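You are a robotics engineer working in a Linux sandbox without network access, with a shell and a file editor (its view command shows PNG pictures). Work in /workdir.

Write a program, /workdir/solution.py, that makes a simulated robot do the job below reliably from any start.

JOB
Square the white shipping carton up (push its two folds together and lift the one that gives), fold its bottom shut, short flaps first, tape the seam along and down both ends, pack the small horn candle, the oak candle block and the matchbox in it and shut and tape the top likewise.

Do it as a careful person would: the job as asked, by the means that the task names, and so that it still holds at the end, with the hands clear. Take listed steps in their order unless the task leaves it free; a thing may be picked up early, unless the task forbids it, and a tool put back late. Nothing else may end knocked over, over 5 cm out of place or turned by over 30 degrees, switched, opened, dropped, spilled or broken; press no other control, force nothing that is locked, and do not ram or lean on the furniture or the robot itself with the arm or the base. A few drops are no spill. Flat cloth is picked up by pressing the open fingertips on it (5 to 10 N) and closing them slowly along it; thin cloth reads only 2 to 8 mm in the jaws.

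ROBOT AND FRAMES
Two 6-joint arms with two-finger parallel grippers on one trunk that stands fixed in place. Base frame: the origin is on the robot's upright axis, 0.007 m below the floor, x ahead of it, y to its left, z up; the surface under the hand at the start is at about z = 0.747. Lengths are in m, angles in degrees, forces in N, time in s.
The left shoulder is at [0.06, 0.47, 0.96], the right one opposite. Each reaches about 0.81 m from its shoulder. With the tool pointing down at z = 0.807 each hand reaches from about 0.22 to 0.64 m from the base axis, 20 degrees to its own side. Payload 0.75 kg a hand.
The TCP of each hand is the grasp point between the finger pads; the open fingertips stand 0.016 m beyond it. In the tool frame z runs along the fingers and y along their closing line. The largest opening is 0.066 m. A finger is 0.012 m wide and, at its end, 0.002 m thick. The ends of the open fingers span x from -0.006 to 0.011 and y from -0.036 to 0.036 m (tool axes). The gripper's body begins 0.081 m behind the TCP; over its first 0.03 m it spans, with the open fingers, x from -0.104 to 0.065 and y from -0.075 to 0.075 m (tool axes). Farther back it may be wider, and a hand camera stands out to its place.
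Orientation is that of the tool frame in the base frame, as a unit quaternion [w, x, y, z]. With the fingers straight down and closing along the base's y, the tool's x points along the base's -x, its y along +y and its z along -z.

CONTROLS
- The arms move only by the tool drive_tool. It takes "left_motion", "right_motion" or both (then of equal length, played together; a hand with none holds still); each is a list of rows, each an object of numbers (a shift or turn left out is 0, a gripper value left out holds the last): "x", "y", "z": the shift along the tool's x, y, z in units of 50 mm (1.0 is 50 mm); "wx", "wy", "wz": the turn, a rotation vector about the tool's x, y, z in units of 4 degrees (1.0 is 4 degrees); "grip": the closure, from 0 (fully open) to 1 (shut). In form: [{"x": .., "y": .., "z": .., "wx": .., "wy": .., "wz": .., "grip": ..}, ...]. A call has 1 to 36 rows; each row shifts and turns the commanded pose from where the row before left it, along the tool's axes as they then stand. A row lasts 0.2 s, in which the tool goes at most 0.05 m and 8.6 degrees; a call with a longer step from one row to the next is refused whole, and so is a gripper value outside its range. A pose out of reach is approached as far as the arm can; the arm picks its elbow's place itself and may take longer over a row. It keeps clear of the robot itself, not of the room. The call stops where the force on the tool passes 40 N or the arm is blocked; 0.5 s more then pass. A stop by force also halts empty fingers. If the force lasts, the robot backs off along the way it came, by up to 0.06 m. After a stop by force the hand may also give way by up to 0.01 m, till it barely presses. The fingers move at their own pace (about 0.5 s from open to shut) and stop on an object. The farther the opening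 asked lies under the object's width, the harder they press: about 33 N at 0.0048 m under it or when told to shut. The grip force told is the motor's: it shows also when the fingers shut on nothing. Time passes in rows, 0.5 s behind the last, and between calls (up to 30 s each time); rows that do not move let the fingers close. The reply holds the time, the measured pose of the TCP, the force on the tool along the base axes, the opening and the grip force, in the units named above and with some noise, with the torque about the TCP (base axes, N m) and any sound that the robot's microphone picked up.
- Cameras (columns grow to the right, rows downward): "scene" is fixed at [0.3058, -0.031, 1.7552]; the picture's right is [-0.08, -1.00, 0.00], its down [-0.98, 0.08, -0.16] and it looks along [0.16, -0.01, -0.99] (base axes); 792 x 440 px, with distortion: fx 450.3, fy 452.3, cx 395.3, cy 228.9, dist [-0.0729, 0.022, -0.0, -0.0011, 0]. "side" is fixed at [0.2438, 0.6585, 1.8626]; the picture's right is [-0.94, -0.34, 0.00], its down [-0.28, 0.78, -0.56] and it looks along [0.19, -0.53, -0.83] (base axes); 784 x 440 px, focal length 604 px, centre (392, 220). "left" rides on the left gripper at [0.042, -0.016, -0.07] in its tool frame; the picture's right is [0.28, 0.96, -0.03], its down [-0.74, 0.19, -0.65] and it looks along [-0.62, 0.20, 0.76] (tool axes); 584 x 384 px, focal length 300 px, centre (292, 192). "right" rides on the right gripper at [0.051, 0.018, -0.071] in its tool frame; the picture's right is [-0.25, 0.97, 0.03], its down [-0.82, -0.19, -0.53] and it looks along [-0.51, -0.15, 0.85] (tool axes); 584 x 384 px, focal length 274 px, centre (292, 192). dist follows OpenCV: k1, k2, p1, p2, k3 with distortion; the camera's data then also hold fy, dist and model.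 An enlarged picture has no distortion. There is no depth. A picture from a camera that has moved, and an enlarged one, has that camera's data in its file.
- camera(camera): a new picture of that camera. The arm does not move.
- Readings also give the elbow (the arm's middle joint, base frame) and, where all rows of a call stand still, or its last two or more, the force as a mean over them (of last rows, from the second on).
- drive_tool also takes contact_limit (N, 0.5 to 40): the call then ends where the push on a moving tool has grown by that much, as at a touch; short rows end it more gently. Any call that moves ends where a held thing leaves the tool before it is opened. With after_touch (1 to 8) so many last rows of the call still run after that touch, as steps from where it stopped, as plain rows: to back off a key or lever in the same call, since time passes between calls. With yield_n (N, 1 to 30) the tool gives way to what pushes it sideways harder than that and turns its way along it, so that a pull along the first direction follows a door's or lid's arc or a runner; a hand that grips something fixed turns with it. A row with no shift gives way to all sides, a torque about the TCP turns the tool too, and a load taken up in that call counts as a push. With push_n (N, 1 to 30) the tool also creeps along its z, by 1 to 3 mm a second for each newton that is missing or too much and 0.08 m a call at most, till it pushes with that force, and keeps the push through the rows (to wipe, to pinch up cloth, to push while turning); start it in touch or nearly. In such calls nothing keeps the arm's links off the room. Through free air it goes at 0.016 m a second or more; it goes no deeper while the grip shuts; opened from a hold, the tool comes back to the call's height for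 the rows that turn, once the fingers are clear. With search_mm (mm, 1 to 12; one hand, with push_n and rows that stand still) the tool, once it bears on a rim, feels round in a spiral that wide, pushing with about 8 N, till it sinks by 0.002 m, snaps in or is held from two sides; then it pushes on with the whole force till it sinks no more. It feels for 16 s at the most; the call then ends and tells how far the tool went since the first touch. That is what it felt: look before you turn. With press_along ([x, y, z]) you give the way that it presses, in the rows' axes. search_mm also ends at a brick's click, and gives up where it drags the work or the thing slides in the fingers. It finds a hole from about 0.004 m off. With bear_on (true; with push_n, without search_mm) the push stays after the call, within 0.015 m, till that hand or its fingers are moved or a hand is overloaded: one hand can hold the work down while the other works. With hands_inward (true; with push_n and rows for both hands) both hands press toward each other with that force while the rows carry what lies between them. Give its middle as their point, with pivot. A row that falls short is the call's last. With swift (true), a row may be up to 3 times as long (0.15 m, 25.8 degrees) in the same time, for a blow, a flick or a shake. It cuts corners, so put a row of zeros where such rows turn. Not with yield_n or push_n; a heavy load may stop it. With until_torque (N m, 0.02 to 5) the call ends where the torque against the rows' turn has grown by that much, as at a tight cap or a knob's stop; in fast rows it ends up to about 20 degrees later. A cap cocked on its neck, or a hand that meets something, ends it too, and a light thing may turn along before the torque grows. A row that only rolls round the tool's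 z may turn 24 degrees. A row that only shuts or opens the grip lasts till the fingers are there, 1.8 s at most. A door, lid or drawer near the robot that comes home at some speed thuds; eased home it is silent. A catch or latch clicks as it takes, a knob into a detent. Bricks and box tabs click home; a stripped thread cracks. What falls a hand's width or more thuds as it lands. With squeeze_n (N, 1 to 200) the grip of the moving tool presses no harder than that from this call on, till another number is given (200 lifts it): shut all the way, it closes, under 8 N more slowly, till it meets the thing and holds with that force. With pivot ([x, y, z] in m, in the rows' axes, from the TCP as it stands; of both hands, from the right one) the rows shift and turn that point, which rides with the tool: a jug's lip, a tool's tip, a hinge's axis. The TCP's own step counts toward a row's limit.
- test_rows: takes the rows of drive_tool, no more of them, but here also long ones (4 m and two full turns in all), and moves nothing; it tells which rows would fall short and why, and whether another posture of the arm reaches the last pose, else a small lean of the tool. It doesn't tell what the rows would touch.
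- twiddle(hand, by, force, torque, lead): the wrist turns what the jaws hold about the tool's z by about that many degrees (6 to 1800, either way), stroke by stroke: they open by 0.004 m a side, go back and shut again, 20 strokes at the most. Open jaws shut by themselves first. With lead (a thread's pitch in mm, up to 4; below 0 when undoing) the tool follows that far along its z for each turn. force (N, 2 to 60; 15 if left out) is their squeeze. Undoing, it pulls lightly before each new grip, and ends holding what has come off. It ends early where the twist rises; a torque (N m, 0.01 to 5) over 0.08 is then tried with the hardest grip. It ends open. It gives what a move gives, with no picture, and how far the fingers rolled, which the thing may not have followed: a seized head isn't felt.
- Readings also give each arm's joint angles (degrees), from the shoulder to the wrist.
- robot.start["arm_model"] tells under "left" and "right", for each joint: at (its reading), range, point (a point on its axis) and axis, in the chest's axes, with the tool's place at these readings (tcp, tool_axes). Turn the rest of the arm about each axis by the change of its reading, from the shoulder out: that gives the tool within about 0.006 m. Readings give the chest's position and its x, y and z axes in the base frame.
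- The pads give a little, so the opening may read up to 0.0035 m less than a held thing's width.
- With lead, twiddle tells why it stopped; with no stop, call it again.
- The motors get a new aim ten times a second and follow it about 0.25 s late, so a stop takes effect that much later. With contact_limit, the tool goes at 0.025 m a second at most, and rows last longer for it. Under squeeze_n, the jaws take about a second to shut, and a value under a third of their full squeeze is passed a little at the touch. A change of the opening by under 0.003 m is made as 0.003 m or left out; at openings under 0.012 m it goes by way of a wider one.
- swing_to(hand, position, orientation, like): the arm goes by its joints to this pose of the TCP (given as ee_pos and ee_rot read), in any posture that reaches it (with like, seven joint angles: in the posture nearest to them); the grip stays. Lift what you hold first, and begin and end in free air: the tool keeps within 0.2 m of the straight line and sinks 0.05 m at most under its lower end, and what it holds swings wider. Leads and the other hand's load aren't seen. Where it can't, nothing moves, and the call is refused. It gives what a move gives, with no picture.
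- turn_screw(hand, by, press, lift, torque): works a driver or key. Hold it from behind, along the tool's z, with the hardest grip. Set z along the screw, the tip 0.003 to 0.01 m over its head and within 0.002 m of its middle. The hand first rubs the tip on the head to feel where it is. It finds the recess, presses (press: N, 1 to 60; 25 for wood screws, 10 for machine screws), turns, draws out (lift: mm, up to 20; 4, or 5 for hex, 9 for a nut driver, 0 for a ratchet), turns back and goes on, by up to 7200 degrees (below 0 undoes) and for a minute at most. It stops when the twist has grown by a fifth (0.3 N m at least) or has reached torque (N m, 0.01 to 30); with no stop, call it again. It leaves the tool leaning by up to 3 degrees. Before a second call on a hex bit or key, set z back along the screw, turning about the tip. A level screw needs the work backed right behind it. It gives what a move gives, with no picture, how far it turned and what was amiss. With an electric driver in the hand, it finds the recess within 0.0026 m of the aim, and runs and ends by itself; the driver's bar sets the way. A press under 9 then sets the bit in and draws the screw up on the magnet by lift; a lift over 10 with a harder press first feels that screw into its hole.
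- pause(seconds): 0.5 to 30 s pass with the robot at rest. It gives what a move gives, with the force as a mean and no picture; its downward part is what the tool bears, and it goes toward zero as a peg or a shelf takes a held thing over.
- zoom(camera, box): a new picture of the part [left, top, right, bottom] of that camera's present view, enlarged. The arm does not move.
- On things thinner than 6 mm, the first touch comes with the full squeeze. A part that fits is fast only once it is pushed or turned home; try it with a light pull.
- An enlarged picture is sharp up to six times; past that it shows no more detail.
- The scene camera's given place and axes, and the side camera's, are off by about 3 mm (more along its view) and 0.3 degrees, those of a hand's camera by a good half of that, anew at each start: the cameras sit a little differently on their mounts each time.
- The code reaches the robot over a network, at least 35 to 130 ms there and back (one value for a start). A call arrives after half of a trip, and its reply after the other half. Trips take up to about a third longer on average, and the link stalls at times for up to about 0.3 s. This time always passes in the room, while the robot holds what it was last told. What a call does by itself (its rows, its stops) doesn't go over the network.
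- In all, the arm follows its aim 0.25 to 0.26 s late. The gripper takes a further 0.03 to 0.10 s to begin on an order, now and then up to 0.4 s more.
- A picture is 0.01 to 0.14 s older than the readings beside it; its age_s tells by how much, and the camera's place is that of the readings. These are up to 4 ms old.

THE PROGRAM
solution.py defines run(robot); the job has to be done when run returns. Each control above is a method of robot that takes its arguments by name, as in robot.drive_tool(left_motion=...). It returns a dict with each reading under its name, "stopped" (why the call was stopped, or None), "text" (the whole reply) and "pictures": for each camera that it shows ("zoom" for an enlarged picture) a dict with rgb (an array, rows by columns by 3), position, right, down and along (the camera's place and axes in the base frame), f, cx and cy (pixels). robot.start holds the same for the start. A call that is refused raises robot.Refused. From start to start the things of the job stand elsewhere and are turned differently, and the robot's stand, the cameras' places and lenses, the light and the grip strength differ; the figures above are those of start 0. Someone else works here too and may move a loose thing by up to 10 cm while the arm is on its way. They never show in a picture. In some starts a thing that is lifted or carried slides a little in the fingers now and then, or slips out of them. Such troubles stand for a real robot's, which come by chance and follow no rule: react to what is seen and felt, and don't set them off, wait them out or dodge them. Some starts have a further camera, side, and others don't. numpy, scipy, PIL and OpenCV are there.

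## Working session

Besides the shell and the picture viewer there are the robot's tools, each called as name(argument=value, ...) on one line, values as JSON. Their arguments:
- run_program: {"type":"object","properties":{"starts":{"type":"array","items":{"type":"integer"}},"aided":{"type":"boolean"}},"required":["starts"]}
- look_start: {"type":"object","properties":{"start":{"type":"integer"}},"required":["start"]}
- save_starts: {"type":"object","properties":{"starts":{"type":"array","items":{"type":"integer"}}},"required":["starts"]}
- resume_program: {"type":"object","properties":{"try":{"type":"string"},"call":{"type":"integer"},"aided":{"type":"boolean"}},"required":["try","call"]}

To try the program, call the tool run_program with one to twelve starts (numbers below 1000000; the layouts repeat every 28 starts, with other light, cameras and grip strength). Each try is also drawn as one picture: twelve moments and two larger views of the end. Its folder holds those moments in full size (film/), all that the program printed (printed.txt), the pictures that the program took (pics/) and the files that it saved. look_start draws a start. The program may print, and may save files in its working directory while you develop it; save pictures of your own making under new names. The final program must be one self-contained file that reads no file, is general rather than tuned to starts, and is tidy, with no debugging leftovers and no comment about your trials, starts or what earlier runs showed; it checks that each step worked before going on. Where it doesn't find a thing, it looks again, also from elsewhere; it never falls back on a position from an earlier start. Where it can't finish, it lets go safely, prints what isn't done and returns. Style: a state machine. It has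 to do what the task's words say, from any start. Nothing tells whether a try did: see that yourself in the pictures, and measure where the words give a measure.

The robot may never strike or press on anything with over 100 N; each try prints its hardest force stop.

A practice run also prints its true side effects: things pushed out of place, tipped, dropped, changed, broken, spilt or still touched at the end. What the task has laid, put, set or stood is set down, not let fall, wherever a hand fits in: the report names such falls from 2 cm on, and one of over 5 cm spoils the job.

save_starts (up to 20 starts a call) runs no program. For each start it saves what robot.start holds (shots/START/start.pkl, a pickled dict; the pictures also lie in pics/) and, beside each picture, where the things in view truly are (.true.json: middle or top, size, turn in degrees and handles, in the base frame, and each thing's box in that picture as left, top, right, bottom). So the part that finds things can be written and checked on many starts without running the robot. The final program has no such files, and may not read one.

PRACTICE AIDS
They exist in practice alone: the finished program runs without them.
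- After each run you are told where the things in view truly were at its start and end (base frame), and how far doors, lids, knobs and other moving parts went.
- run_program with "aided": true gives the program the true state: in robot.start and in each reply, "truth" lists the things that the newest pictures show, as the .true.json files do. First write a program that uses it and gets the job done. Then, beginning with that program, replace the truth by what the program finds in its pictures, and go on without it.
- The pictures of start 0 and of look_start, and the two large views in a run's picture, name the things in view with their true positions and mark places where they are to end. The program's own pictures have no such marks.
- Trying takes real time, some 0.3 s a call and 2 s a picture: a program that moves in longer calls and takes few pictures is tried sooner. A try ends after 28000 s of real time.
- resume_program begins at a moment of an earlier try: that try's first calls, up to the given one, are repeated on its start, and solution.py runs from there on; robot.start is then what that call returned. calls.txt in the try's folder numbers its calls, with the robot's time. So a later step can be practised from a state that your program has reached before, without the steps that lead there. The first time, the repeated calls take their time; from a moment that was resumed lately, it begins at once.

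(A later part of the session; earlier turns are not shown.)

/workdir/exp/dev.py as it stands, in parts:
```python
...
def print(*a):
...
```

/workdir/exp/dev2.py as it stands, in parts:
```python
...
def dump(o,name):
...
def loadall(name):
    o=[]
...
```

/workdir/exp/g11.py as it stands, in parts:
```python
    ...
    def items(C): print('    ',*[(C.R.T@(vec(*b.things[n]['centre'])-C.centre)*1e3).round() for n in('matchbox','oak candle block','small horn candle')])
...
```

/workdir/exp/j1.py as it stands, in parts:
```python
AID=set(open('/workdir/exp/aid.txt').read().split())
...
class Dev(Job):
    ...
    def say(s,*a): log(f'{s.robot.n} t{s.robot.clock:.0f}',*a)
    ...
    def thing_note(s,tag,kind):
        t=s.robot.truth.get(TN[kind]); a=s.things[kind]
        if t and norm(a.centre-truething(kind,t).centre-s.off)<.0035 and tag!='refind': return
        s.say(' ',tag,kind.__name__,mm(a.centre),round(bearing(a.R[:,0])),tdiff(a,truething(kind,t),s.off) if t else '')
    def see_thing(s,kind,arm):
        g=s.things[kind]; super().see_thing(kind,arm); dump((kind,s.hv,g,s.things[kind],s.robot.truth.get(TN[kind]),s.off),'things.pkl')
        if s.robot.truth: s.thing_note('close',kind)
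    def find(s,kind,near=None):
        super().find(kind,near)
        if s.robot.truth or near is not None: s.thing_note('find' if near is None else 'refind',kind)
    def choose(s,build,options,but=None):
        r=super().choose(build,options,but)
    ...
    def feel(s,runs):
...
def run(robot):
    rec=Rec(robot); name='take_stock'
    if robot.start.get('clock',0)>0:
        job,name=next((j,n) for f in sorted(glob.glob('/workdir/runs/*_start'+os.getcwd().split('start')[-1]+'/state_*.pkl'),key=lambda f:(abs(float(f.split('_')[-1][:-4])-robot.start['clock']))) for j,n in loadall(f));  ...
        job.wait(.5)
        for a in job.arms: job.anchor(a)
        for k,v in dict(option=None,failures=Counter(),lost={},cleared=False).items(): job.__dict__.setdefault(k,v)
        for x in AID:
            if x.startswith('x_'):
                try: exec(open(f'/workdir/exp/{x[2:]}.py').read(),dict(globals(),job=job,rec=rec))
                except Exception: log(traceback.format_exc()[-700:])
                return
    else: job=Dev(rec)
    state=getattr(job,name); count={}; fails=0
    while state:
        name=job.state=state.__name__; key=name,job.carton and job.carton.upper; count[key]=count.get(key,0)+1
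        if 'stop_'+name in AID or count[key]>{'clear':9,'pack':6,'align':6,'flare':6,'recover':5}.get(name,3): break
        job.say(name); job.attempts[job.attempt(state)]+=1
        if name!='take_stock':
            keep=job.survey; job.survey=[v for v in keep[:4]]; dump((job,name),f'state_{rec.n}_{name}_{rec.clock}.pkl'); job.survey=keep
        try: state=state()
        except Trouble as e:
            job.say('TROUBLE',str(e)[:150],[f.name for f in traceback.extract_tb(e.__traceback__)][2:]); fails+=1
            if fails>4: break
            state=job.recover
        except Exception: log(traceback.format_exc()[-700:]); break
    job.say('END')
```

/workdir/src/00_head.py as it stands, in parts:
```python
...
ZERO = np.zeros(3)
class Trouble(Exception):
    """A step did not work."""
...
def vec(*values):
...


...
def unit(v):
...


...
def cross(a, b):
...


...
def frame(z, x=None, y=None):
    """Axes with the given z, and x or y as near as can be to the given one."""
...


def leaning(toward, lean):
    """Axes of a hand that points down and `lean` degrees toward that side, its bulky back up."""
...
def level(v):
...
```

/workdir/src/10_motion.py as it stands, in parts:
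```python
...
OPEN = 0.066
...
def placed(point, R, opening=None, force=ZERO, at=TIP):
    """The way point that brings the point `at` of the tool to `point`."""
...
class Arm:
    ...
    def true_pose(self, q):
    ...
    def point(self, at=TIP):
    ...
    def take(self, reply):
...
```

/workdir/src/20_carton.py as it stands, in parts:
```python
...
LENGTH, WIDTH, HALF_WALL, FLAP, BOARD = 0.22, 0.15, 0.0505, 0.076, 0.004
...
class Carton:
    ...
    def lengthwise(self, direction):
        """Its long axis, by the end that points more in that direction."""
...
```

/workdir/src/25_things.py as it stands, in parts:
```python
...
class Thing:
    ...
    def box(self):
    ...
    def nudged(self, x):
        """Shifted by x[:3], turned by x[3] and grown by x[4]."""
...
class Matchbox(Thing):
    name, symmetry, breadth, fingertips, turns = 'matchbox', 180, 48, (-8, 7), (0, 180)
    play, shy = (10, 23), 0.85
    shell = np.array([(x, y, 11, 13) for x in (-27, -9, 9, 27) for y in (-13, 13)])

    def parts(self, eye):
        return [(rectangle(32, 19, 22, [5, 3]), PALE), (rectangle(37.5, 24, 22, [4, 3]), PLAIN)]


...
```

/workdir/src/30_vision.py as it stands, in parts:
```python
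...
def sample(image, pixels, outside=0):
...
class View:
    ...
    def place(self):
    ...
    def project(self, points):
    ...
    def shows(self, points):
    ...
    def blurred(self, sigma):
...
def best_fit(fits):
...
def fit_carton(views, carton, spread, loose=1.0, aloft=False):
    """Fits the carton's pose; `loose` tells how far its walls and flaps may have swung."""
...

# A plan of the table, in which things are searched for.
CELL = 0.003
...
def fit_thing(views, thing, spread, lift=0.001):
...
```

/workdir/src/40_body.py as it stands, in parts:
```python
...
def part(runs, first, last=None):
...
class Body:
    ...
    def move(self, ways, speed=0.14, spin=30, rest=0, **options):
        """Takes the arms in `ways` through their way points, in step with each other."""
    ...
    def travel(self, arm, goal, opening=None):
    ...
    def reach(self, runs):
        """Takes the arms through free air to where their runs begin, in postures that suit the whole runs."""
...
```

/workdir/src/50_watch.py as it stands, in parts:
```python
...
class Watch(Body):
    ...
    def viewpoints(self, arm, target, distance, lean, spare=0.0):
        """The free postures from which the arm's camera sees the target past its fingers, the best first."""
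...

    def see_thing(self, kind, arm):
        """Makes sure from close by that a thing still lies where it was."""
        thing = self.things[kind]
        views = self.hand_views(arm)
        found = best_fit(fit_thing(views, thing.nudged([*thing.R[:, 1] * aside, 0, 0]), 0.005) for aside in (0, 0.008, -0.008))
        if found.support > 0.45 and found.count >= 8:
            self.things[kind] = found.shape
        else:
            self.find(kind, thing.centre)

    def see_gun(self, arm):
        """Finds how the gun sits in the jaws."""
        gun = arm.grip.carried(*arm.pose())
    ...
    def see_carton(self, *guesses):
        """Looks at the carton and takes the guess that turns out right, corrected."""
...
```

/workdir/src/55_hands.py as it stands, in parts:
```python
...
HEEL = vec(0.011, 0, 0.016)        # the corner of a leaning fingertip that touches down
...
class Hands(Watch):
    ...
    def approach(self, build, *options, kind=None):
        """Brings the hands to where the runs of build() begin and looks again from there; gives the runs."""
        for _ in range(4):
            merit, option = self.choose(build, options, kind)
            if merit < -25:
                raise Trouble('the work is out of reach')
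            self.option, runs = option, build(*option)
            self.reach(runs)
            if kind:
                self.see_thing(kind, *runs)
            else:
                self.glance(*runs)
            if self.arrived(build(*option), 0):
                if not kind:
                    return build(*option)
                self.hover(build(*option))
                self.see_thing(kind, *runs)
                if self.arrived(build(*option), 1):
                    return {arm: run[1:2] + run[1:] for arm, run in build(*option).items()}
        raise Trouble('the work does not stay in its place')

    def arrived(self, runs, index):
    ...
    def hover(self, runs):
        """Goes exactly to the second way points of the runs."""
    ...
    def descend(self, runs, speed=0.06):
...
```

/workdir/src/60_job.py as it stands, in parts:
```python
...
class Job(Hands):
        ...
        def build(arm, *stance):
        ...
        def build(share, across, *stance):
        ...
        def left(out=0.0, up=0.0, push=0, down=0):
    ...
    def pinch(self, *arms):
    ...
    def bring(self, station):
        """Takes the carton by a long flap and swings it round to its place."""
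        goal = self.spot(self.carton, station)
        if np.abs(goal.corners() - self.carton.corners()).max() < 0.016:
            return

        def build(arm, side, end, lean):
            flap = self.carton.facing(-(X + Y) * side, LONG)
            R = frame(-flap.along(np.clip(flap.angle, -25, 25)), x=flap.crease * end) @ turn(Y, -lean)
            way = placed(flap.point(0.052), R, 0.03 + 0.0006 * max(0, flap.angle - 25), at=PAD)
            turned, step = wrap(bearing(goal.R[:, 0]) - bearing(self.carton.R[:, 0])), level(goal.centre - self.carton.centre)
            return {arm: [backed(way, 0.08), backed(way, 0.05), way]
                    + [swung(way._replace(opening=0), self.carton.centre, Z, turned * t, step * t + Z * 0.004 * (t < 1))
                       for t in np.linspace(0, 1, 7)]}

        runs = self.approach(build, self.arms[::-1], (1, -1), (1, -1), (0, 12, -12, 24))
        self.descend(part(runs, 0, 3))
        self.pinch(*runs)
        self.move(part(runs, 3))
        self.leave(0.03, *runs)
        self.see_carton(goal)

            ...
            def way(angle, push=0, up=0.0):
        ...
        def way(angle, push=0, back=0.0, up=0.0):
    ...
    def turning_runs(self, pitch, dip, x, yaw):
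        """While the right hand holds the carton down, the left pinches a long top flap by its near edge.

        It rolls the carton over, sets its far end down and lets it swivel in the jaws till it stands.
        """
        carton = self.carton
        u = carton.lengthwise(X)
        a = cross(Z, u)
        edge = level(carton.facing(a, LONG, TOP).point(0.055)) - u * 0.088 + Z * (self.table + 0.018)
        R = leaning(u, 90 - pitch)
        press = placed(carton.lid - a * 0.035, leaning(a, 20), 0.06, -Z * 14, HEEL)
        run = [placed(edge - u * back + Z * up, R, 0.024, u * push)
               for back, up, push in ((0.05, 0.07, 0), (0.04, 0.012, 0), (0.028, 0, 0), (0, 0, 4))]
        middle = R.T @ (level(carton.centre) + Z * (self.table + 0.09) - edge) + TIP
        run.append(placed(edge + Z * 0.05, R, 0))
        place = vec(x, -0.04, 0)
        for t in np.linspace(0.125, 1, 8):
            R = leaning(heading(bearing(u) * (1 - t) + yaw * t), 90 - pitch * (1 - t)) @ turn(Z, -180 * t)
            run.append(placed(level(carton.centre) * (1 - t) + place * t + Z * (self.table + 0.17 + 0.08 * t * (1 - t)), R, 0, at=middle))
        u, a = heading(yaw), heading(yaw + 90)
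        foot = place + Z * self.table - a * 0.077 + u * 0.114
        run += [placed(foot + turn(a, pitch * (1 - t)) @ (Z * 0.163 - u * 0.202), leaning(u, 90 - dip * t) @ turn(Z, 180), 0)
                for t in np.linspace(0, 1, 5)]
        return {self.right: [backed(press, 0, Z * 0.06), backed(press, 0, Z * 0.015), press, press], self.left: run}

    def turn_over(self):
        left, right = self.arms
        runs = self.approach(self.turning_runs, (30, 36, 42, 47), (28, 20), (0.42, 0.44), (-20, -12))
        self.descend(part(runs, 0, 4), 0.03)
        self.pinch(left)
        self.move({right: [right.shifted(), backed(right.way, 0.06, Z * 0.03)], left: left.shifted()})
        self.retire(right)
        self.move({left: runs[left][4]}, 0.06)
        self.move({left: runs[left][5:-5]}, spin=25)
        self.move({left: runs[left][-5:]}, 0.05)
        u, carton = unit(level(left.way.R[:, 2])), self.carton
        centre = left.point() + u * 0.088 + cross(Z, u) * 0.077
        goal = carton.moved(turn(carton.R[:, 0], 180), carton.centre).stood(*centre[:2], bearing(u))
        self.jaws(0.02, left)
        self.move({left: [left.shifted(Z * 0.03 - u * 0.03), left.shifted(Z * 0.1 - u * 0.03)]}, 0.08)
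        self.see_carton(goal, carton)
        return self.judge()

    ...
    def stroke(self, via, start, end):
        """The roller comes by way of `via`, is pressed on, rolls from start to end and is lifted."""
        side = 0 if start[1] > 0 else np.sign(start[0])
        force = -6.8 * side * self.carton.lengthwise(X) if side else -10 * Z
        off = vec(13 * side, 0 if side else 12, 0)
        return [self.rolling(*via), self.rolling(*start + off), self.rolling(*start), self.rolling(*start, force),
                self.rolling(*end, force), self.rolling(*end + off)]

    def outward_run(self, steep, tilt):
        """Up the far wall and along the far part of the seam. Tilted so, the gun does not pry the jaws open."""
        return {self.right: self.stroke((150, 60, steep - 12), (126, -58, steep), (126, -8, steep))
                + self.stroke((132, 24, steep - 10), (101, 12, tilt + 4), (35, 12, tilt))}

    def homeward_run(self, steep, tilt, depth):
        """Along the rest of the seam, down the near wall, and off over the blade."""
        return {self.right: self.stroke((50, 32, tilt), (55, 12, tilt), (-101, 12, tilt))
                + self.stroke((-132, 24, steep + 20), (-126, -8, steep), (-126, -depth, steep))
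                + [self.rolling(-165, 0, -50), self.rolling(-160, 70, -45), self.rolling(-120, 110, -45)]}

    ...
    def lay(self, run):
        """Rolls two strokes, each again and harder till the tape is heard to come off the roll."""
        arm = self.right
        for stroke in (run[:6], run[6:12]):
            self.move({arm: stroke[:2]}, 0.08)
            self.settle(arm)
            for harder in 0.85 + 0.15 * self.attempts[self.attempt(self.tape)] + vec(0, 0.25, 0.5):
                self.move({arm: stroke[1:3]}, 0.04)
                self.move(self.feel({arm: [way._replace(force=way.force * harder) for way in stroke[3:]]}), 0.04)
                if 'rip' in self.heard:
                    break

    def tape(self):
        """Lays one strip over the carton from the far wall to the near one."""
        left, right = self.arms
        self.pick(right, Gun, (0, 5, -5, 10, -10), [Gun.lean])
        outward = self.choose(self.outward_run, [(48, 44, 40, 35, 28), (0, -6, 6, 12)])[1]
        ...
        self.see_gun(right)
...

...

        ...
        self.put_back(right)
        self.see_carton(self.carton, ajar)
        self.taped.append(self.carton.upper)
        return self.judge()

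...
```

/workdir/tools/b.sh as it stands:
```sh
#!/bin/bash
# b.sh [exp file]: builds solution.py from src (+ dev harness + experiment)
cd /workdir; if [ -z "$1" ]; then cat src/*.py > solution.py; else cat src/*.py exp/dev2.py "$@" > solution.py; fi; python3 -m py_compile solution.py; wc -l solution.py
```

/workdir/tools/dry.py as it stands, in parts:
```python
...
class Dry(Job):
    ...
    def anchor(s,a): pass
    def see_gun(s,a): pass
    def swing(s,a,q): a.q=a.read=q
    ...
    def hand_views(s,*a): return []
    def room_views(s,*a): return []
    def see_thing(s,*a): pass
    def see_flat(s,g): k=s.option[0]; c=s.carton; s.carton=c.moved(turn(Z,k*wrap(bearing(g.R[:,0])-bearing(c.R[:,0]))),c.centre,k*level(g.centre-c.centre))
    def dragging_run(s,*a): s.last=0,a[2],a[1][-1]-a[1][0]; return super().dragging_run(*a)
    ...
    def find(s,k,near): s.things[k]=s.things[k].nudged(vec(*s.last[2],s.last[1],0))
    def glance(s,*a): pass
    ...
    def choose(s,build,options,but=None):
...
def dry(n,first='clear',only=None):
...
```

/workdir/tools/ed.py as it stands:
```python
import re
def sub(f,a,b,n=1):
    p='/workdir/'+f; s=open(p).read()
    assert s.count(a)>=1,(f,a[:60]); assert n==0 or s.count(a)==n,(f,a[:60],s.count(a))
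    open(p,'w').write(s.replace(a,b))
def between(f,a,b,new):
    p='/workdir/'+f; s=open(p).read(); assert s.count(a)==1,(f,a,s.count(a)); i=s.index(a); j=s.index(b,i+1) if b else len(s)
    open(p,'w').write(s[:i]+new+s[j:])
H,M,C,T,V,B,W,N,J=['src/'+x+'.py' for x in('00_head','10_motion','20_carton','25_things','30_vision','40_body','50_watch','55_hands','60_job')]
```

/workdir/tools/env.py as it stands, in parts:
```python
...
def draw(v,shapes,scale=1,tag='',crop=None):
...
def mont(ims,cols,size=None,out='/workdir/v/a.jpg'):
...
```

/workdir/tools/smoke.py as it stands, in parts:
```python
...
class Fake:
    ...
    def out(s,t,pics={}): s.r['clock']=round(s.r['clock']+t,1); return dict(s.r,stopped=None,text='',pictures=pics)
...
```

```bash
cd /workdir && cat > /tmp/a.py <<'E'
exec(open('/workdir/tools/env.py').read())
ims=[]
for r in sorted(glob.glob('runs/053_*')):
    if not os.path.exists(r+'/sights.pkl'): continue
    for st,k,vs,g,T,f,t in loadall(r+'/sights.pkl'):
        if st=='tape' and k=='see':
            F=fit_carton(vs,g[0],.02); c=F.shape; u=c.lengthwise(X); a=cross(Z,u); o=[]
            for v in vs:
                v.place(); d=unit(v.eye-c.centre); nm=getattr(v.carrier,'name','stand')
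                grid=c.lid+np.linspace(-.1,.1,11)[:,None,None]*u+np.linspace(-.06,.06,25)[:,None]*a
                col=sample(v.blurred(.7),v.project(grid)); w=np.median(col[:,[0,1,2,-3,-2,-1]],axis=(0,1))
                o.append(f"{nm[0]} {d@u:.1f} {v.shows(grid).mean():.1f} {(np.median(col[:,10:15],axis=(0,1))-w).round(1)}")
            print(r[-3:],c.upper,f'{F.support:.2f}',((c.centre-T.centre)*1e3).round(),T.folds[T.upper].round(),*o)
            for v in vs[:2]: ims.append(draw(v,[c],1,r[-3:],300))
mont(ims[:12],6,(250,250))
E
python3 /tmp/a.py
```

```text
114 0 0.45 [-0.  1. -1.] [90. 90. 90. 90.] l -0.6 1.0 [-0.7  0.5  1.1] r -0.1 0.9 [-0.7  0.5  1. ] s -0.8 1.0 [-0.6  0.4  0.8] s 0.7 1.0 [-0.4  0.3  0.5]
114 1 0.42 [0. 0. 0.] [90. 90. 90. 90.] l -0.6 1.0 [-0.7  0.5  1.1] r -0.1 0.9 [-0.7  0.5  1. ] s -0.8 1.0 [-0.6  0.4  0.9] s 0.7 1.0 [-0.3  0.3  0.4]
115 0 0.48 [ 0. -0. -0.] [90. 90. 90. 90.] l -0.5 1.0 [-0.7  0.5  1. ] r -0.1 0.9 [-0.7  0.4  1. ] s -0.7 1.0 [-0.6  0.5  1. ] s -0.6 0.4 [-0.8  0.5  1.3]
117 0 0.44 [ 0. -1. -1.] [90. 91. 90. 90.] l -0.6 1.0 [-0.7  0.6  1. ] r -0.2 0.8 [-0.5  0.3  0.3] s -0.8 1.0 [-0.6  0.4  0.7] s -0.6 0.4 [-0.6  0.5  1. ]
117 1 0.28 [-0.  0.  2.] [53. 90. 44. 89.] l -0.6 1.0 [-0.2 -0.  -0. ] r -0.2 0.8 [ 0.3  0.  -0. ] s -0.8 1.0 [ 0.7 -0.  -0. ] s -0.6 0.4 [-0.  0.  0.]
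120 0 0.36 [ 1.  0. -0.] [90. 90. 90. 90.] l -0.6 1.0 [-0.7  0.5  1. ] r -0.2 0.8 [-0.7  0.4  0.8] s -1.0 1.0 [-0.4  0.3  0.6] s -0.2 1.0 [-0.7  0.4  0.9]
129 0 0.46 [-0. -0. -0.] [90. 90. 90. 90.] l -0.6 1.0 [-0.7  0.5  1. ] r -0.1 0.9 [-0.6  0.5  0.8] s -0.7 1.0 [-0.5  0.4  0.6] s -0.6 0.1 [-0.1 -0.   0. ]
```

View /workdir/v/a.jpg

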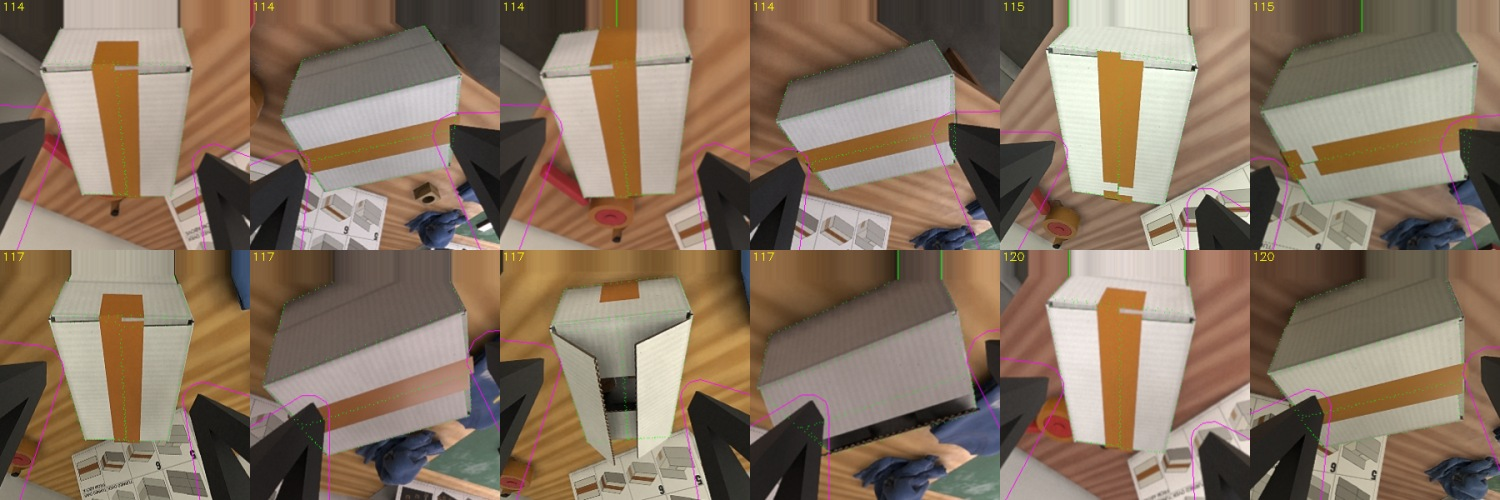

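```bash
cd /workdir && cat > /tmp/e.py <<'E'
exec(open('/workdir/tools/ed.py').read())
sub(V,'''# A plan of the table, in which''','''def tape_gaps(views, middle, along, across):
    """The share of the line middle +- along, on a face of the carton, that the views show to be bare of tape."""
    grid = middle + np.linspace(-1, 1, 21)[:, None, None] * along + np.linspace(-0.06, 0.06, 25)[:, None] * across
    votes = np.zeros(len(grid))
    for view in views:
        if unit(view.place() - middle) @ cross(unit(along), across) > 0.3:
            warmth = sample(view.blurred(0.7), view.project(grid)) @ [0, 1, 1]
            taped = np.mean(warmth[:, 9:16] > np.percentile(warmth, 30) + 0.3, axis=1) > 0.6
            votes += view.shows(grid[:, 6:19]).all(axis=1) * np.where(taped, 1, -1)
    return np.mean(votes < 0)


# A plan of the table, in which''')
between(W,'    def see_thing(','    def see_gun(','''    def see_thing(self, kind, arm):
        """Tells from close by whether a thing still lies about where it was."""
        thing = self.things[kind]
        views = self.hand_views(arm) + self.room_views(thing.box.centre, 0.16)
        found = best_fit(fit_thing(views, thing.nudged([*thing.R @ step, 0, 0]), 0.004)
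                         for step in (ZERO, X * 0.012, -X * 0.012, Y * 0.008, -Y * 0.008))
        seen = found.support > 0.5 and found.count >= 8
        if seen:
            self.things[kind] = found.shape
        return seen

''')
sub(W,'''    def see_flat(''','''    def see_tape(self):
        """Tells whether tape runs along the seam of the shut carton and down both its ends."""
        self.see_carton()
        u, lid, arm = self.carton.lengthwise(X), self.carton.lid, self.right
        tabs = [lid + u * end * (LENGTH / 2 + BOARD) - Z * 0.025 for end in (1, -1)]
        views = list(self.sighting)
        for q in self.viewpoints(arm, tabs[0], 0.22, 0):
            p, R = arm.true_pose(q)
            if unit(p + R @ self.mounts[arm][0] - tabs[0]) @ u > 0.42:
                self.travel(arm, q, OPEN)
                views += self.hand_views(arm)
                break
        return max(tape_gaps(views, middle, along, cross(Z, u)) * weight for middle, along, weight in (
            (lid, u * 0.098, 4), (tabs[0], -Z * 0.013, 1), (tabs[1], Z * 0.013, 1))) < 0.25

    def see_flat(''')
between(N,'        for _ in range(4):\n            merit','        raise Trouble(\'the work does not stay','''        for patience in (2, 1, 0, 0):
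            merit, option = self.choose(build, options, kind)
            if merit < -25:
                raise Trouble('the work is out of reach')
            self.option, runs = option, build(*option)
            self.reach(runs)

            def in_place(index):
                if not kind:
                    self.glance(*runs)
                elif not self.see_thing(kind, *runs) and patience:
                    self.find(kind, self.things[kind].centre)
                return self.arrived(build(*option), index)

            if in_place(0):
                if not kind:
                    return build(*option)
                self.hover(build(*option))
                if in_place(1):
                    return {arm: run[1:2] + run[1:] for arm, run in build(*option).items()}
''')
sub(T,'''    play, shy = (10, 23), 0.85
''','''    play, shy = (10, 23), 0.85
    look_alikes = (0, 0), (0, -7), (0, 7), (0.012, 0), (-0.012, 0)
''')
sub(J,"if side else -10 * Z","if side else -14 * Z")
sub(J,"self.move(self.feel({arm: [way._replace(force=way.force * harder) for way in stroke[3:]]}), 0.04)","self.move({arm: [way._replace(force=way.force * harder) for way in stroke[1:]]}, 0.04)")
sub(J,"                self.move({arm: stroke[1:3]}, 0.04)\n","")
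sub(J,"(101, 12, tilt + 4)","(103, 12, tilt + 4)")
sub(J,"(-101, 12, tilt))","(-106, 12, tilt))")
sub(J,"""        return {self.right: self.stroke((150, 60, steep - 12), (126, -58, steep), (126, -8, steep))""","""        depth = 46 if self.taped else 55
        return {self.right: self.stroke((150, 60, steep - 12), (126, -depth, steep), (126, -8, steep))""")
sub(J,"""        self.see_carton(self.carton, ajar)
        self.taped.append(self.carton.upper)
""","""        if self.see_tape():
            self.taped.append(self.carton.upper)
        else:
            self.see_carton(self.carton, ajar)
""")
sub(J,"press = placed(carton.lid - a * 0.035, leaning(a, 20), 0.06, -Z * 14, HEEL)","press = placed(carton.lid + a * 0.02 + u * 0.02, leaning(a, 20), 0.06, -Z * 20, HEEL)")
sub(J,"""        u, carton = unit(level(left.way.R[:, 2])), self.carton
""","""        self.pinch(left)
        u, carton = unit(level(left.way.R[:, 2])), self.carton
""")
sub(J,"self.see_carton(goal, carton)","self.see_carton(goal)")
sub('exp/j1.py',"g=s.things[kind]; super().see_thing(kind,arm); dump((kind,s.hv,g","g=s.things[kind]; ok=super().see_thing(kind,arm); dump((kind,s.hv+s.rv,g")
sub('exp/j1.py',"if s.robot.truth: s.thing_note('close',kind)","if s.robot.truth: s.thing_note('close',kind)\n        if not ok: s.say('  unseen',kind.__name__)\n        return ok\n    def see_tape(s):\n        ok=super().see_tape(); dump((s.sighting+s.hv,s.carton),'tapes.pkl'); s.say(' TAPED' if ok else ' NOT TAPED'); return ok")
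sub('exp/j1.py',"<.0035 and tag","<.006 and tag")
E
python3 /tmp/e.py; python3 tools/tapelog.py 053_start115 053_start114 | cut -c1-900; cat tools/lg.sh; cat tools/dry.py | head -40 | cut -c1-200
```

```text
053_start115 324 25 42:126,-56 44:121,-56 46:136,-9/48°r 54:104,11 56:104,11/3°r 58:34,24/-0°r 77:53,14 79:53,13/-20°Sr 81:-104,20/-20°rrr 89:-129,-5 91:-124,2/-74°r 93:-134,-39/-76°rw25.5 95:-116,108/-45°Sw22.7
053_start114 282 32 0:127,-57 2:125,-57 4:138,-7/48°r 12:101,11 14:103,10/4°r 16:38,22/-0°rr 35:56,15 37:53,9 39:-101,23/-20°rrr 47:-127,-6 49:-121,-7/-74°r 51:-137,-58/-74°r 53:-121,111/-45°S
053_start114 625 33 44:132,-58 46:125,-56/28°r 48:137,-7/29°Srw22.8 54:104,15/4°r 56:104,15 58:38,27/-0°rr 77:55,14/-20°r 79:55,14 81:-102,28/-20°rrr 89:-127,-7 91:-127,-7/-66°r 93:-142,-46/-66°r 95:-120,111/-45°S
#!/bin/bash
# lg.sh RUN [start..]: the notable lines of the logs
cd /workdir; r=$1; shift; for d in $(if [ $# = 0 ]; then ls -d runs/${r}_start*; else for s in $@; do echo runs/${r}_start$s; done; fi); do echo "== $d"; grep -vE "heard: (rip|snap)|  see |^[0-9]+ t[0-9]+ [a-z_]+$| flat " $d/log.txt | cut -c1-${W:-200}; grep -E "^[0-9]+ t[0-9]+ [a-z_]+$" $d/log.txt | awk '{printf "%s:%s ",$1,$3}'; echo; done
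exec(open('/workdir/tools/env.py').read())
class FakeGround:
    def __init__(s,T,O):
        t=T.get('folded blue t-shirt'); s.y=t['centre'][1]-.12 if t else .25
        s.plain=(PLAN[...,1]>s.y+.31)&(PLAN[...,0]>.33)&(PLAN[...,0]<.65)
        s.room=np.minimum(s.y-PLAN[...,1],PLAN[...,0]-.27)
        g=PLAN[::5,::5].reshape(-1,3); g=g[(abs(g-t['centre'])[:,:2]<[.112,.094]).all(1)] if t else g[:0]; s.heaps=np.c_[g+Z*(O[2]+.025),np.full(len(g),.02)]
    def margin(s,p): return s.y-p[:,1]
    def add(s,t): pass
class Dry(Job):
    def __init__(s,n):
        super().__init__(start(n)); s.n=n; s.rows=0; s.reset(); O,u,a=LAY[n%28]['flat']; s.table=O[2]; T=truth0(n)
        s.carton=Carton.lying(O+u*.185+Z*FLAT_HEIGHT,bearing(u),FLAT_CORNER); s.ground=FakeGround(T,O)
        s.things={k:truething(k,T[TN[k]]) for k in TN if TN[k] in T}
        if Gun not in s.things: s.things[Gun]=Gun(O+u*.5,turn(Z,bearing(u)+90))
        for a in s.arms: a.width=OPEN
    def reset(s): s.worst={}
    def note(s,k,v): s.worst[k]=min(s.worst.get(k,999),round(v))
    def play(s,steps,**o):
        n=len(next(iter(steps.values()))); s.rows+=n+3; free=sys._getframe(1).f_code.co_name =='follow'; s.heard='rip'
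        for i in range(n):
            for a,st in steps.items():
                if not free: s.note('jump',-np.degrees(np.abs(st[i][0]-a.q).max()))
                a.q,a.way=st[i]; a.read=a.q
                if a.way.opening is not None: a.width=max(a.way.opening,a.grip.width if a.grip else .003)
                if not free: s.note('ease'+a.name[0],ease(a.q)); s.note('elb'+a.name[0],np.degrees(a.q[2]))
            if i%2 and i<n-1: continue
            B=[a.balls(a.q) for a in s.arms]; s.note('arms',1e3*ball_gap(*B)); B=np.vstack([b for b,a in zip(B,s.arms) if a in steps])
            s.note('plat',1e3*box_gap(B,[PLATFORM])); s.note('table',1e3*((B[:,2]-B[:,3]).min()-s.table))
            if sys._getframe(2).f_code.co_name in('sweep','wring'): s.note('box',1e3*box_gap(B,s.carton.boxes))
        return True
    def wait(s,t): s.rows+=t*5
    def anchor(s,a): pass
    def see_gun(s,a): pass
    def swing(s,a,q): a.q=a.read=q
    def holds(s,a): return a.grip is not None
    def hand_views(s,*a): return []
    def room_views(s,*a): return []
    def see_thing(s,*a): pass
    def see_flat(s,g): k=s.option[0]; c=s.carton; s.carton=c.moved(turn(Z,k*wrap(bearing(g.R[:,0])-bearing(c.R[:,0]))),c.centre,k*level(g.centre-c.centre))
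```

```bash
cd /workdir && python3 - <<'E'
exec(open('/workdir/tools/ed.py').read())
sub('tools/dry.py',"def see_thing(s,*a): pass","def see_thing(s,*a): return True\n    def see_tape(s): return True")
E
echo "probe stop_flare" > exp/aid.txt; tools/b.sh exp/j1.py; python3 tools/smoke.py 3 | tail -3; python3 tools/dry.py 2 2>&1 | grep -E "turn_over|tape|Error|Trouble" | cut -c1-200
```

```text
2363 solution.py
557 t931  see [405 -85 872] y-40 th88 [90 90 90 90  0  0  0  0] 0.90/300 
557 t931 END

2 773 s clear {} [(5, -8, 25, 0)] | clear {} [(4, 180, 25, -8)] | clear {}  | align {jump: -99} [(5, 1, 0.03, 30, -20), drag [0.   0.04] 0] | align {}  | open_up {} [(5, 0)] | stand_up {} [(5, 30, 0)]
```

resume_program(try="053_start115", call=411, aided=true)

```text
start 115: the program ran to its end; ended at 784 s after 87 calls; force stops 0; side effects: none; picture: runs/054_start115/film.png
truly, at the start (base frame, m): white shipping carton middle [0.401, -0.091, 0.747], turned -67.0 degrees; small horn candle middle [0.372, 0.076, 0.759], turned 115.0 degrees; white shipping carton inside top [0.36, -0.109, 0.824], turned -67.0 degrees; oak candle block middle [0.522, 0.054, 0.764], turned -68.0 degrees; matchbox middle [0.597, -0.052, 0.757], turned 46.0 degrees; white shipping carton left wall middle [0.388, -0.059, 0.754], turned to 2.0 degrees (shut 90.0, open 0.0); white shipping carton left top flap middle [0.466, -0.026, 0.754], turned to 0.0 degrees (shut 90.0, open 0.0); white shipping carton left bottom flap middle [0.309, -0.092, 0.754], turned to 0.0 degrees (shut 90.0, open 0.0); folded blue t-shirt middle [0.405, 0.274, 0.777], turned -85.0 degrees; white shipping carton front top flap middle [0.483, -0.057, 0.747], turned to 0.0 degrees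 (shut 90.0, open 0.0); white shipping carton back bottom flap middle [0.377, -0.264, 0.757], turned to 0.0 degrees (shut 90.0, open 0.0); folded blue t-shirt middle [0.414, 0.279, 0.756], turned -88.0 degrees; white shipping carton front bottom flap middle [0.319, -0.126, 0.747], turned to 0.0 degrees (shut 90.0, open 0.0); white shipping carton back wall middle [0.459, -0.23, 0.757], turned to 178.0 degrees (shut 90.0, open 0.0); white shipping carton back top flap middle [0.541, -0.196, 0.757], turned to 0.0 degrees (shut 90.0, open 0.0); blue t-shirt middle [0.682, 0.283, 0.777], its own corners (two of the hem, then the upper outer ends) [[0.76, 0.293, 0.747], [0.689, 0.28, 0.747], [0.626, 0.378, 0.747], [0.741, 0.21, 0.747]], the middle of its top edge [0.597, 0.3, 0.751], 20% lying open
truly, at the end (base frame, m): white shipping carton middle [0.388, -0.164, 0.872], turned -47.0 degrees; small horn candle middle [0.46, 0.574, 0.759], turned 90.0 degrees; white shipping carton inside top [0.444, -0.112, 0.917], turned -47.0 degrees; oak candle block middle [0.496, 0.683, 0.764], turned -90.0 degrees; matchbox middle [0.642, 0.513, 0.757], turned -3.0 degrees; white shipping carton left bottom flap middle [0.395, -0.061, 0.919], turned to 90.2 degrees (shut 90.0, open 0.0); white shipping carton left wall middle [0.371, -0.032, 0.872], turned to 87.4 degrees (shut 90.0, open 0.0); white shipping carton front bottom flap middle [0.416, -0.138, 0.923], turned to 90.2 degrees (shut 90.0, open 0.0); white shipping carton back bottom flap middle [0.477, -0.09, 0.923], turned to 90.3 degrees (shut 90.0, open 0.0); white shipping carton right bottom flap middle [0.497, -0.167, 0.919], turned to 90.2 degrees (shut 90.0, open 0.0); white shipping carton back wall middle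 [0.505, -0.064, 0.872], turned to 92.6 degrees (shut 90.0, open 0.0); white shipping carton left top flap middle [0.371, -0.033, 0.787], turned to 1.4 degrees (shut 90.0, open 0.0); white shipping carton right wall middle [0.522, -0.196, 0.872], turned to 87.4 degrees (shut 90.0, open 0.0); white shipping carton front top flap middle [0.388, -0.164, 0.783], turned to 0.2 degrees (shut 90.0, open 0.0); white shipping carton back top flap middle [0.505, -0.065, 0.783], turned to 0.7 degrees (shut 90.0, open 0.0); folded blue t-shirt middle [0.405, 0.274, 0.777], turned -85.0 degrees
truly, parts that move: white shipping carton left wall turns from 90 (shut) to 0 (open) degrees: 2 at the start, 2 to 135 on the way, 87.4 at the end; white shipping carton left top flap turns from 90 (shut) to 0 (open) degrees: 0 at the start, -0.4 to 2.8 on the way, 1.4 at the end; white shipping carton left bottom flap turns from 90 (shut) to 0 (open) degrees: 0 at the start, -5.8 to 149 on the way, 90.2 at the end; white shipping carton front top flap turns from 90 (shut) to 0 (open) degrees: 0 at the start, -1.8 to 2.5 on the way, 0.2 at the end; white shipping carton back bottom flap turns from 90 (shut) to 0 (open) degrees: 0 at the start, -6.5 to 90.3 on the way, 90.3 at the end; white shipping carton front bottom flap turns from 90 (shut) to 0 (open) degrees: 0 at the start, -4.5 to 90.3 on the way, 90.2 at the end; white shipping carton back wall turns from 90 (shut) to 0 (open) degrees: 178 at the start, 45 to 178 on the way, 92.6 at the end; white shipping carton back top flap turns from 90 (shut) to 0 (open) degrees: 0 at the start, -0.2 to 9.5 on the way, 0.7 at the end
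```

```bash
cd /workdir && tools/lg.sh 054 | cut -c1-160; cat > /tmp/a.py <<'E'
exec(open('/workdir/tools/env.py').read())
L=loadall('runs/054_start115/rec.pkl'); j=loadall(sorted(glob.glob('runs/054_start115/state_*turn_over*'))[0])[0][0]
S=[s for s in loadall('runs/054_start115/sights.pkl') if s[1]=='glance']; c=S[0][4]; u=c.lengthwise(X); Q=frame(Z,x=u); O=level(c.centre)+Z*j.table
for i,(n,k,r) in enumerate(L[:30]):
    if 'left_ee_pos' in r and n=='drive_tool':
        for a in j.arms: a.take(r)
        print(i,*[f"{((a.point()-O)@Q*1e3).round().astype(int)} F{(a.force@Q).round().astype(int)} w{a.width*1e3:.0f}" for a in j.arms])
E
python3 /tmp/a.py
```

```text
== runs/054_start115
16 t695 TROUBLE the flap is not in the jaws ['pinch']
44 t732 TROUBLE the flap is not in the jaws ['pinch']
72 t766 TROUBLE the flap is not in the jaws ['pinch']
87 t783 END
3:turn_over 16:recover 31:turn_over 44:recover 59:turn_over 72:recover 
4 [-198    2  185] F[-1 -2  4] w24 [ -23 -139  365] F[ 1  0 -3] w66
6 [-136   76   88] F[ 0 -1  2] w24 [ -23 -139  365] F[ 1  0 -5] w66
7 [-136   76   88] F[-1  0  3] w24 [ 19  26 242] F[  0 -14  -4] w60
13 [-126   76   30] F[-5  0  6] w24 [ 21  27 198] F[0 1 4] w60
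14 [-125   75   30] F[-6  2  6] w24 [ 21  28 197] F[0 2 4] w60
15 [-93  72   8] F[-22   3   5] w24 [ 36  29 181] F[ 4  3 21] w60
16 [-92  74   8] F[-21   3   5] w0 [ 36  29 181] F[ 4  4 22] w60
19 [-93  73   6] F[-3  1  5] w16 [ 36  30 181] F[-1 -7  4] w60
20 [-131   74   56] F[ 7 -1 -8] w16 [ 36  30 181] F[ 0 -6  4] w60
21 [-131   75   56] F[ 6 -1 -8] w16 [ 36  30 181] F[-1 -5  3] w66
22 [-131   75   56] F[ 7 -1 -7] w16 [ 36  13 246] F[ 0  0 -5] w66
23 [-131   75   56] F[  7  -1 -10] w16 [ -21 -139  366] F[0 9 5] w66
24 [-175  -10  283] F[-7  1  2] w66 [ -20 -139  366] F[1 8 3] w66
26 [-132   31  365] F[-16   4  -9] w66 [ -20 -139  366] F[0 7 3] w66
```

```bash
cd /workdir && cat > /tmp/a.py <<'E'
exec(open('/workdir/tools/env.py').read())
L=loadall('runs/054_start115/rec.pkl'); j=loadall(sorted(glob.glob('runs/054_start115/state_*turn_over*'))[0])[0][0]
S=[s for s in loadall('runs/054_start115/sights.pkl') if s[1]=='glance']; c=S[0][4]; u=c.lengthwise(X); Q=frame(Z,x=u); O=level(c.centre)+Z*j.table-j.off
T={}
for n,k,r in L[:13]:
    for t in r.get('truth') or []: T[t['name'][22:]]=t
for n,t in T.items():
    if 'top flap' in n or 'wall' in n: print(n,((vec(*t['centre'])-O)@Q*1e3).round(1),t['size'],[(k,v) for k,v in t.items() if k not in('name','centre','size','box','handles','yaw')][:2])
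v=S[0][2][0] if S[0][2][0].carrier.name=='left' else S[0][2][1]
ims=[draw(v,[],1)]
S=[s for s in loadall('runs/053_start114/sights.pkl') if s[1]=='glance' and s[0]=='turn_over']; v=S[0][2][0] if S[0][2][0].carrier.name=='left' else S[0][2][1]
mont(ims+[draw(v,[],1)],2)
E
python3 /tmp/a.py | cut -c1-220; grep -h -o "[a-z]* top flap turns[^;]*" runs/053_start*/*.txt 2>/dev/null | head -3; ls runs/053_start114 | grep -v state_
```

```text
calls.txt
film
film.png
guns.pkl
log.txt
pics
printed.txt
rec.pkl
sights.pkl
solution.py
things.pklTraceback (most recent call last):
  File "/tmp/a.py", line 8, in <module>
    if 'top flap' in n or 'wall' in n: print(n,((vec(*t['centre'])-O)@Q*1e3).round(1),t['size'],[(k,v) for k,v in t.items() if k not in('name','centre','size','box','handles','yaw')][:2])
                                                                                      ~^^^^^^^^
KeyError: 'size'
```

View /workdir/v/a.jpg

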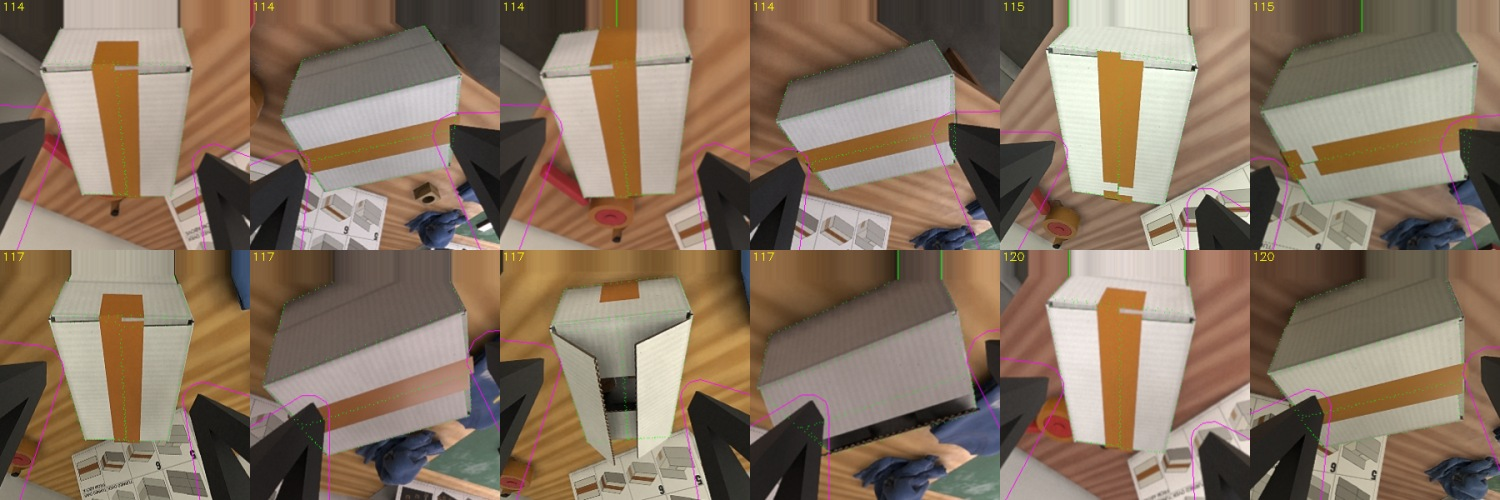

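```bash
cd /workdir && cat > /tmp/e.py <<'E'
exec(open('/workdir/tools/ed.py').read())
sub(J,'''While the right hand holds the carton down, the left pinches a long top flap by its near edge.

        It rolls''','''The right hand sways the carton aside on its flaps, and the left pinches the long one that juts out.

        It rolls''')
between(J,"        press = placed(carton.lid + a","        middle = R.T @",'''        press = placed(carton.lid - a * 0.02, leaning(a, 20), 0.06, -Z * 16, HEEL)
        swayed = press._replace(p=press.p - a * 0.02 - Z * 0.003, force=press.force - a * 3)
        run = [placed(edge - u * back + Z * up, R, 0.018, u * push)
               for back, up, push in ((0.05, 0.07, 0), (0.04, 0.012, 0), (0.036, 0, 0), (0.036, 0, 0), (0, 0, 2))]
''')
sub(J,"- u * 0.088 + Z * (self.table + 0.018)","- u * 0.088 - a * 0.003 + Z * (self.table + 0.018)")
sub(J,"press, press], self.left","press, swayed, swayed], self.left")
sub(J,"self.descend(part(runs, 0, 4), 0.03)","self.descend(part(runs, 0, 5), 0.03)")
sub(J,"runs[left][4]}","runs[left][5]}"); sub(J,"runs[left][5:-5]","runs[left][6:-5]")
E
python3 /tmp/e.py; tools/b.sh exp/j1.py; python3 tools/smoke.py 3 | tail -2
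```

```text
2364 solution.py
557 t931 END
```

resume_program(try="053_start115", call=411, aided=true)

```text
start 115: the program ran to its end; ended at 918 s after 200 calls; force stops 0; side effects: none; picture: runs/055_start115/film.png
truly, at the start (base frame, m): white shipping carton middle [0.401, -0.091, 0.747], turned -67.0 degrees; small horn candle middle [0.372, 0.076, 0.759], turned 115.0 degrees; white shipping carton inside top [0.36, -0.109, 0.824], turned -67.0 degrees; oak candle block middle [0.522, 0.054, 0.764], turned -68.0 degrees; matchbox middle [0.597, -0.052, 0.757], turned 46.0 degrees; white shipping carton left wall middle [0.388, -0.059, 0.754], turned to 2.0 degrees (shut 90.0, open 0.0); white shipping carton left top flap middle [0.466, -0.026, 0.754], turned to 0.0 degrees (shut 90.0, open 0.0); white shipping carton left bottom flap middle [0.309, -0.092, 0.754], turned to 0.0 degrees (shut 90.0, open 0.0); folded blue t-shirt middle [0.405, 0.274, 0.777], turned -85.0 degrees; white shipping carton front top flap middle [0.483, -0.057, 0.747], turned to 0.0 degrees (shut 90.0, open 0.0); white shipping carton back bottom flap middle [0.377, -0.264, 0.757], turned to 0.0 degrees (shut 90.0, open 0.0); folded blue t-shirt middle [0.414, 0.279, 0.756], turned -88.0 degrees; white shipping carton front bottom flap middle [0.319, -0.126, 0.747], turned to 0.0 degrees (shut 90.0, open 0.0); white shipping carton back wall middle [0.459, -0.23, 0.757], turned to 178.0 degrees (shut 90.0, open 0.0); white shipping carton back top flap middle [0.541, -0.196, 0.757], turned to 0.0 degrees (shut 90.0, open 0.0); blue t-shirt middle [0.682, 0.283, 0.777], its own corners (two of the hem, then the upper outer ends) [[0.76,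 0.293, 0.747], [0.689, 0.28, 0.747], [0.626, 0.378, 0.747], [0.741, 0.21, 0.747]], the middle of its top edge [0.597, 0.3, 0.751], 20% lying open
truly, at the end (base frame, m): white shipping carton middle [0.459, 0.002, 0.901], turned 24.0 degrees; small horn candle middle [0.46, 0.574, 0.759], turned 90.0 degrees; white shipping carton inside top [0.441, 0.043, 0.824], turned 24.0 degrees; oak candle block middle [0.496, 0.683, 0.764], turned -90.0 degrees; matchbox middle [0.642, 0.513, 0.757], turned -3.0 degrees; white shipping carton front bottom flap middle [0.439, 0.048, 0.863], turned to 90.3 degrees (shut 90.0, open 0.0); white shipping carton left bottom flap middle [0.376, 0.016, 0.826], turned to 90.0 degrees (shut 90.0, open 0.0); white shipping carton left wall middle [0.36, -0.042, 0.824], turned to 87.4 degrees (shut 90.0, open 0.0); white shipping carton front top flap middle [0.496, -0.079, 0.9], turned to 1.3 degrees (shut 90.0, open 0.0); white shipping carton left top flap middle [0.396, -0.12, 0.824], turned to 1.0 degrees (shut 90.0, open 0.0); white shipping carton back bottom flap middle [0.445, 0.051, 0.786], turned to 90.3 degrees (shut 90.0, open 0.0); white shipping carton right bottom flap middle [0.51, 0.076, 0.823], turned to 90.0 degrees (shut 90.0, open 0.0); white shipping carton right wall middle [0.564, 0.05, 0.824], turned to 87.4 degrees (shut 90.0, open 0.0); white shipping carton back wall middle [0.465, 0.005, 0.747], turned to 92.6 degrees (shut 90.0, open 0.0); folded blue t-shirt middle [0.405, 0.274, 0.777], turned -85.0 degrees; white shipping carton right top flap middle [0.599, -0.028, 0.824], turned to 0.0 degrees (shut 90.0, open 0.0)
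truly, parts that move: white shipping carton left wall turns from 90 (shut) to 0 (open) degrees: 2 at the start, 2 to 87.5 on the way, 87.4 at the end; white shipping carton left top flap turns from 90 (shut) to 0 (open) degrees: 0 at the start, -0.4 to 2.1 on the way, 1 at the end; white shipping carton left bottom flap turns from 90 (shut) to 0 (open) degrees: 0 at the start, 0 to 90.2 on the way, 90 at the end; white shipping carton front top flap turns from 90 (shut) to 0 (open) degrees: 0 at the start, 0 to 10.7 on the way, 1.3 at the end; white shipping carton back bottom flap turns from 90 (shut) to 0 (open) degrees: 0 at the start, 0 to 90.3 on the way, 90.3 at the end; white shipping carton front bottom flap turns from 90 (shut) to 0 (open) degrees: 0 at the start, 0 to 90.3 on the way, 90.3 at the end; white shipping carton back wall turns from 90 (shut) to 0 (open) degrees: 178 at the start, 92.5 to 178 on the way, 92.6 at the end; white shipping carton back top flap turns from 90 (shut) to 0 (open) degrees: 0 at the start, -4.4 to 0.9 on the way, 0.9 at the end
```

```bash
cd /workdir && tools/lg.sh 055 | cut -c1-160 | head -8; cat > tools/turnlog.py <<'E'
exec(open('/workdir/tools/env.py').read())
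r0='runs/'+sys.argv[1]; L=loadall(r0+'/rec.pkl'); f=min(glob.glob(r0+'/state_*turn_over*'),key=lambda f:int(f.split('state_')[1].split('_')[0])); j=loadall(f)[0][0]; n0=int(f.split('state_')[1].split('_')[0])
S=[s for s in loadall(r0+'/sights.pkl') if s[1]=='glance' and s[0]=='turn_over']; c=S[0][4]; u=c.lengthwise(X); Q=frame(Z,x=u); O=level(c.centre)+Z*j.table
for i,(n,k,r) in list(enumerate(L))[n0+9:n0+int(sys.argv[2])]:
    if 'left_ee_pos' in r and n=='drive_tool':
        for a in j.arms: a.take(r)
        print(i,*[f"{((a.point()-O)@Q*1e3).round().astype(int).tolist()} F{(a.force@Q).round().astype(int).tolist()} w{a.width*1e3:.1f}" for a in j.arms])
E
python3 tools/turnlog.py 055_start115 19
```

```text
== runs/055_start115
STOPPED 20 707.4 stopped in row 19 (left hand): the held thing left the tool; the commanded pose is now the measured one
22 t709 TROUBLE stopped in row 19 (left hand): the held thing left the tool; the commanded pose is now the measured one ['move', 'play', 'play']
54 t750  glance moved d[-7 -1  2] r[ 2  1 -1] c0 f[0 0 0 0] d[-80 -95  48] r[ 94  -6 -47] c6 f[0 0 0 0]
72 t776  glance moved d[-3 -3 -1] r[-2 -1 -1] c-2 f[0 0 0 0] d[-83 -97  47] r[ 93  -9 -47] c4 f[0 0 0 0]
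108 t823  glance moved d[-6 -9 -1] r[ 0  0 -5] c5 f[0 0 0 0] d[ -91 -108   48] r[ 93 -14 -52] c11 f[0 0 0 0]
108 t823 TROUBLE the work does not stay in its place ['approach']
137 t852  glance moved d[-7 12  1] r[ 1  0 -5] c3 f[0 0 0 0] d[-107  -86   48] r[ 93 -21 -60] c20 f[0 0 0 0]
13 [-126, 73, 30] F[-5, 0, 5] w17.9 [-1, -13, 198] F[-1, 1, 4] w59.9
14 [-125, 73, 29] F[-6, 0, 6] w17.9 [1, -13, 196] F[-1, 0, 3] w59.9
15 [-88, 75, 17] F[-22, 6, 13] w17.4 [14, -32, 180] F[5, 1, 20] w59.4
16 [-86, 71, 17] F[-14, 2, 8] w2.5 [14, -31, 181] F[5, 4, 18] w59.4
17 [-85, 71, 17] F[-4, 0, 4] w2.5 [4, -52, 262] F[-1, 0, -4] w59.9
18 [-85, 71, 17] F[-4, 1, 4] w2.5 [207, -238, 260] F[5, 8, 2] w59.9
19 [-85, 73, 64] F[7, -2, -9] w2.5 [207, -238, 259] F[5, 7, 3] w59.9
20 [-52, -80, 114] F[-2, 1, 0] w0.0 [206, -238, 259] F[0, -1, 0] w59.9
```

```bash
cd /workdir && cat > /tmp/e.py <<'E'
exec(open('/workdir/tools/ed.py').read())
sub(J,"carton.lid - a * 0.02, leaning(a, 20), 0.06, -Z * 16, HEEL)","carton.lid + a * 0.05, leaning(a, 20), 0.06, -Z * 18, HEEL)")
sub(J,"p=press.p - a * 0.02 - Z * 0.003","p=press.p - a * 0.028 - Z * 0.004")
sub(J,"- a * 0.003 + Z * (self.table + 0.018)","- a * 0.004 + Z * (self.table + 0.018)")
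sub('exp/j1.py',"if fails>4: break","if fails>4 or 'once' in AID: break")
E
python3 /tmp/e.py; echo "probe stop_flare once" > exp/aid.txt; tools/b.sh exp/j1.py; python3 tools/smoke.py 3 | tail -2
```

```text
2364 solution.py
557 t931 END
```

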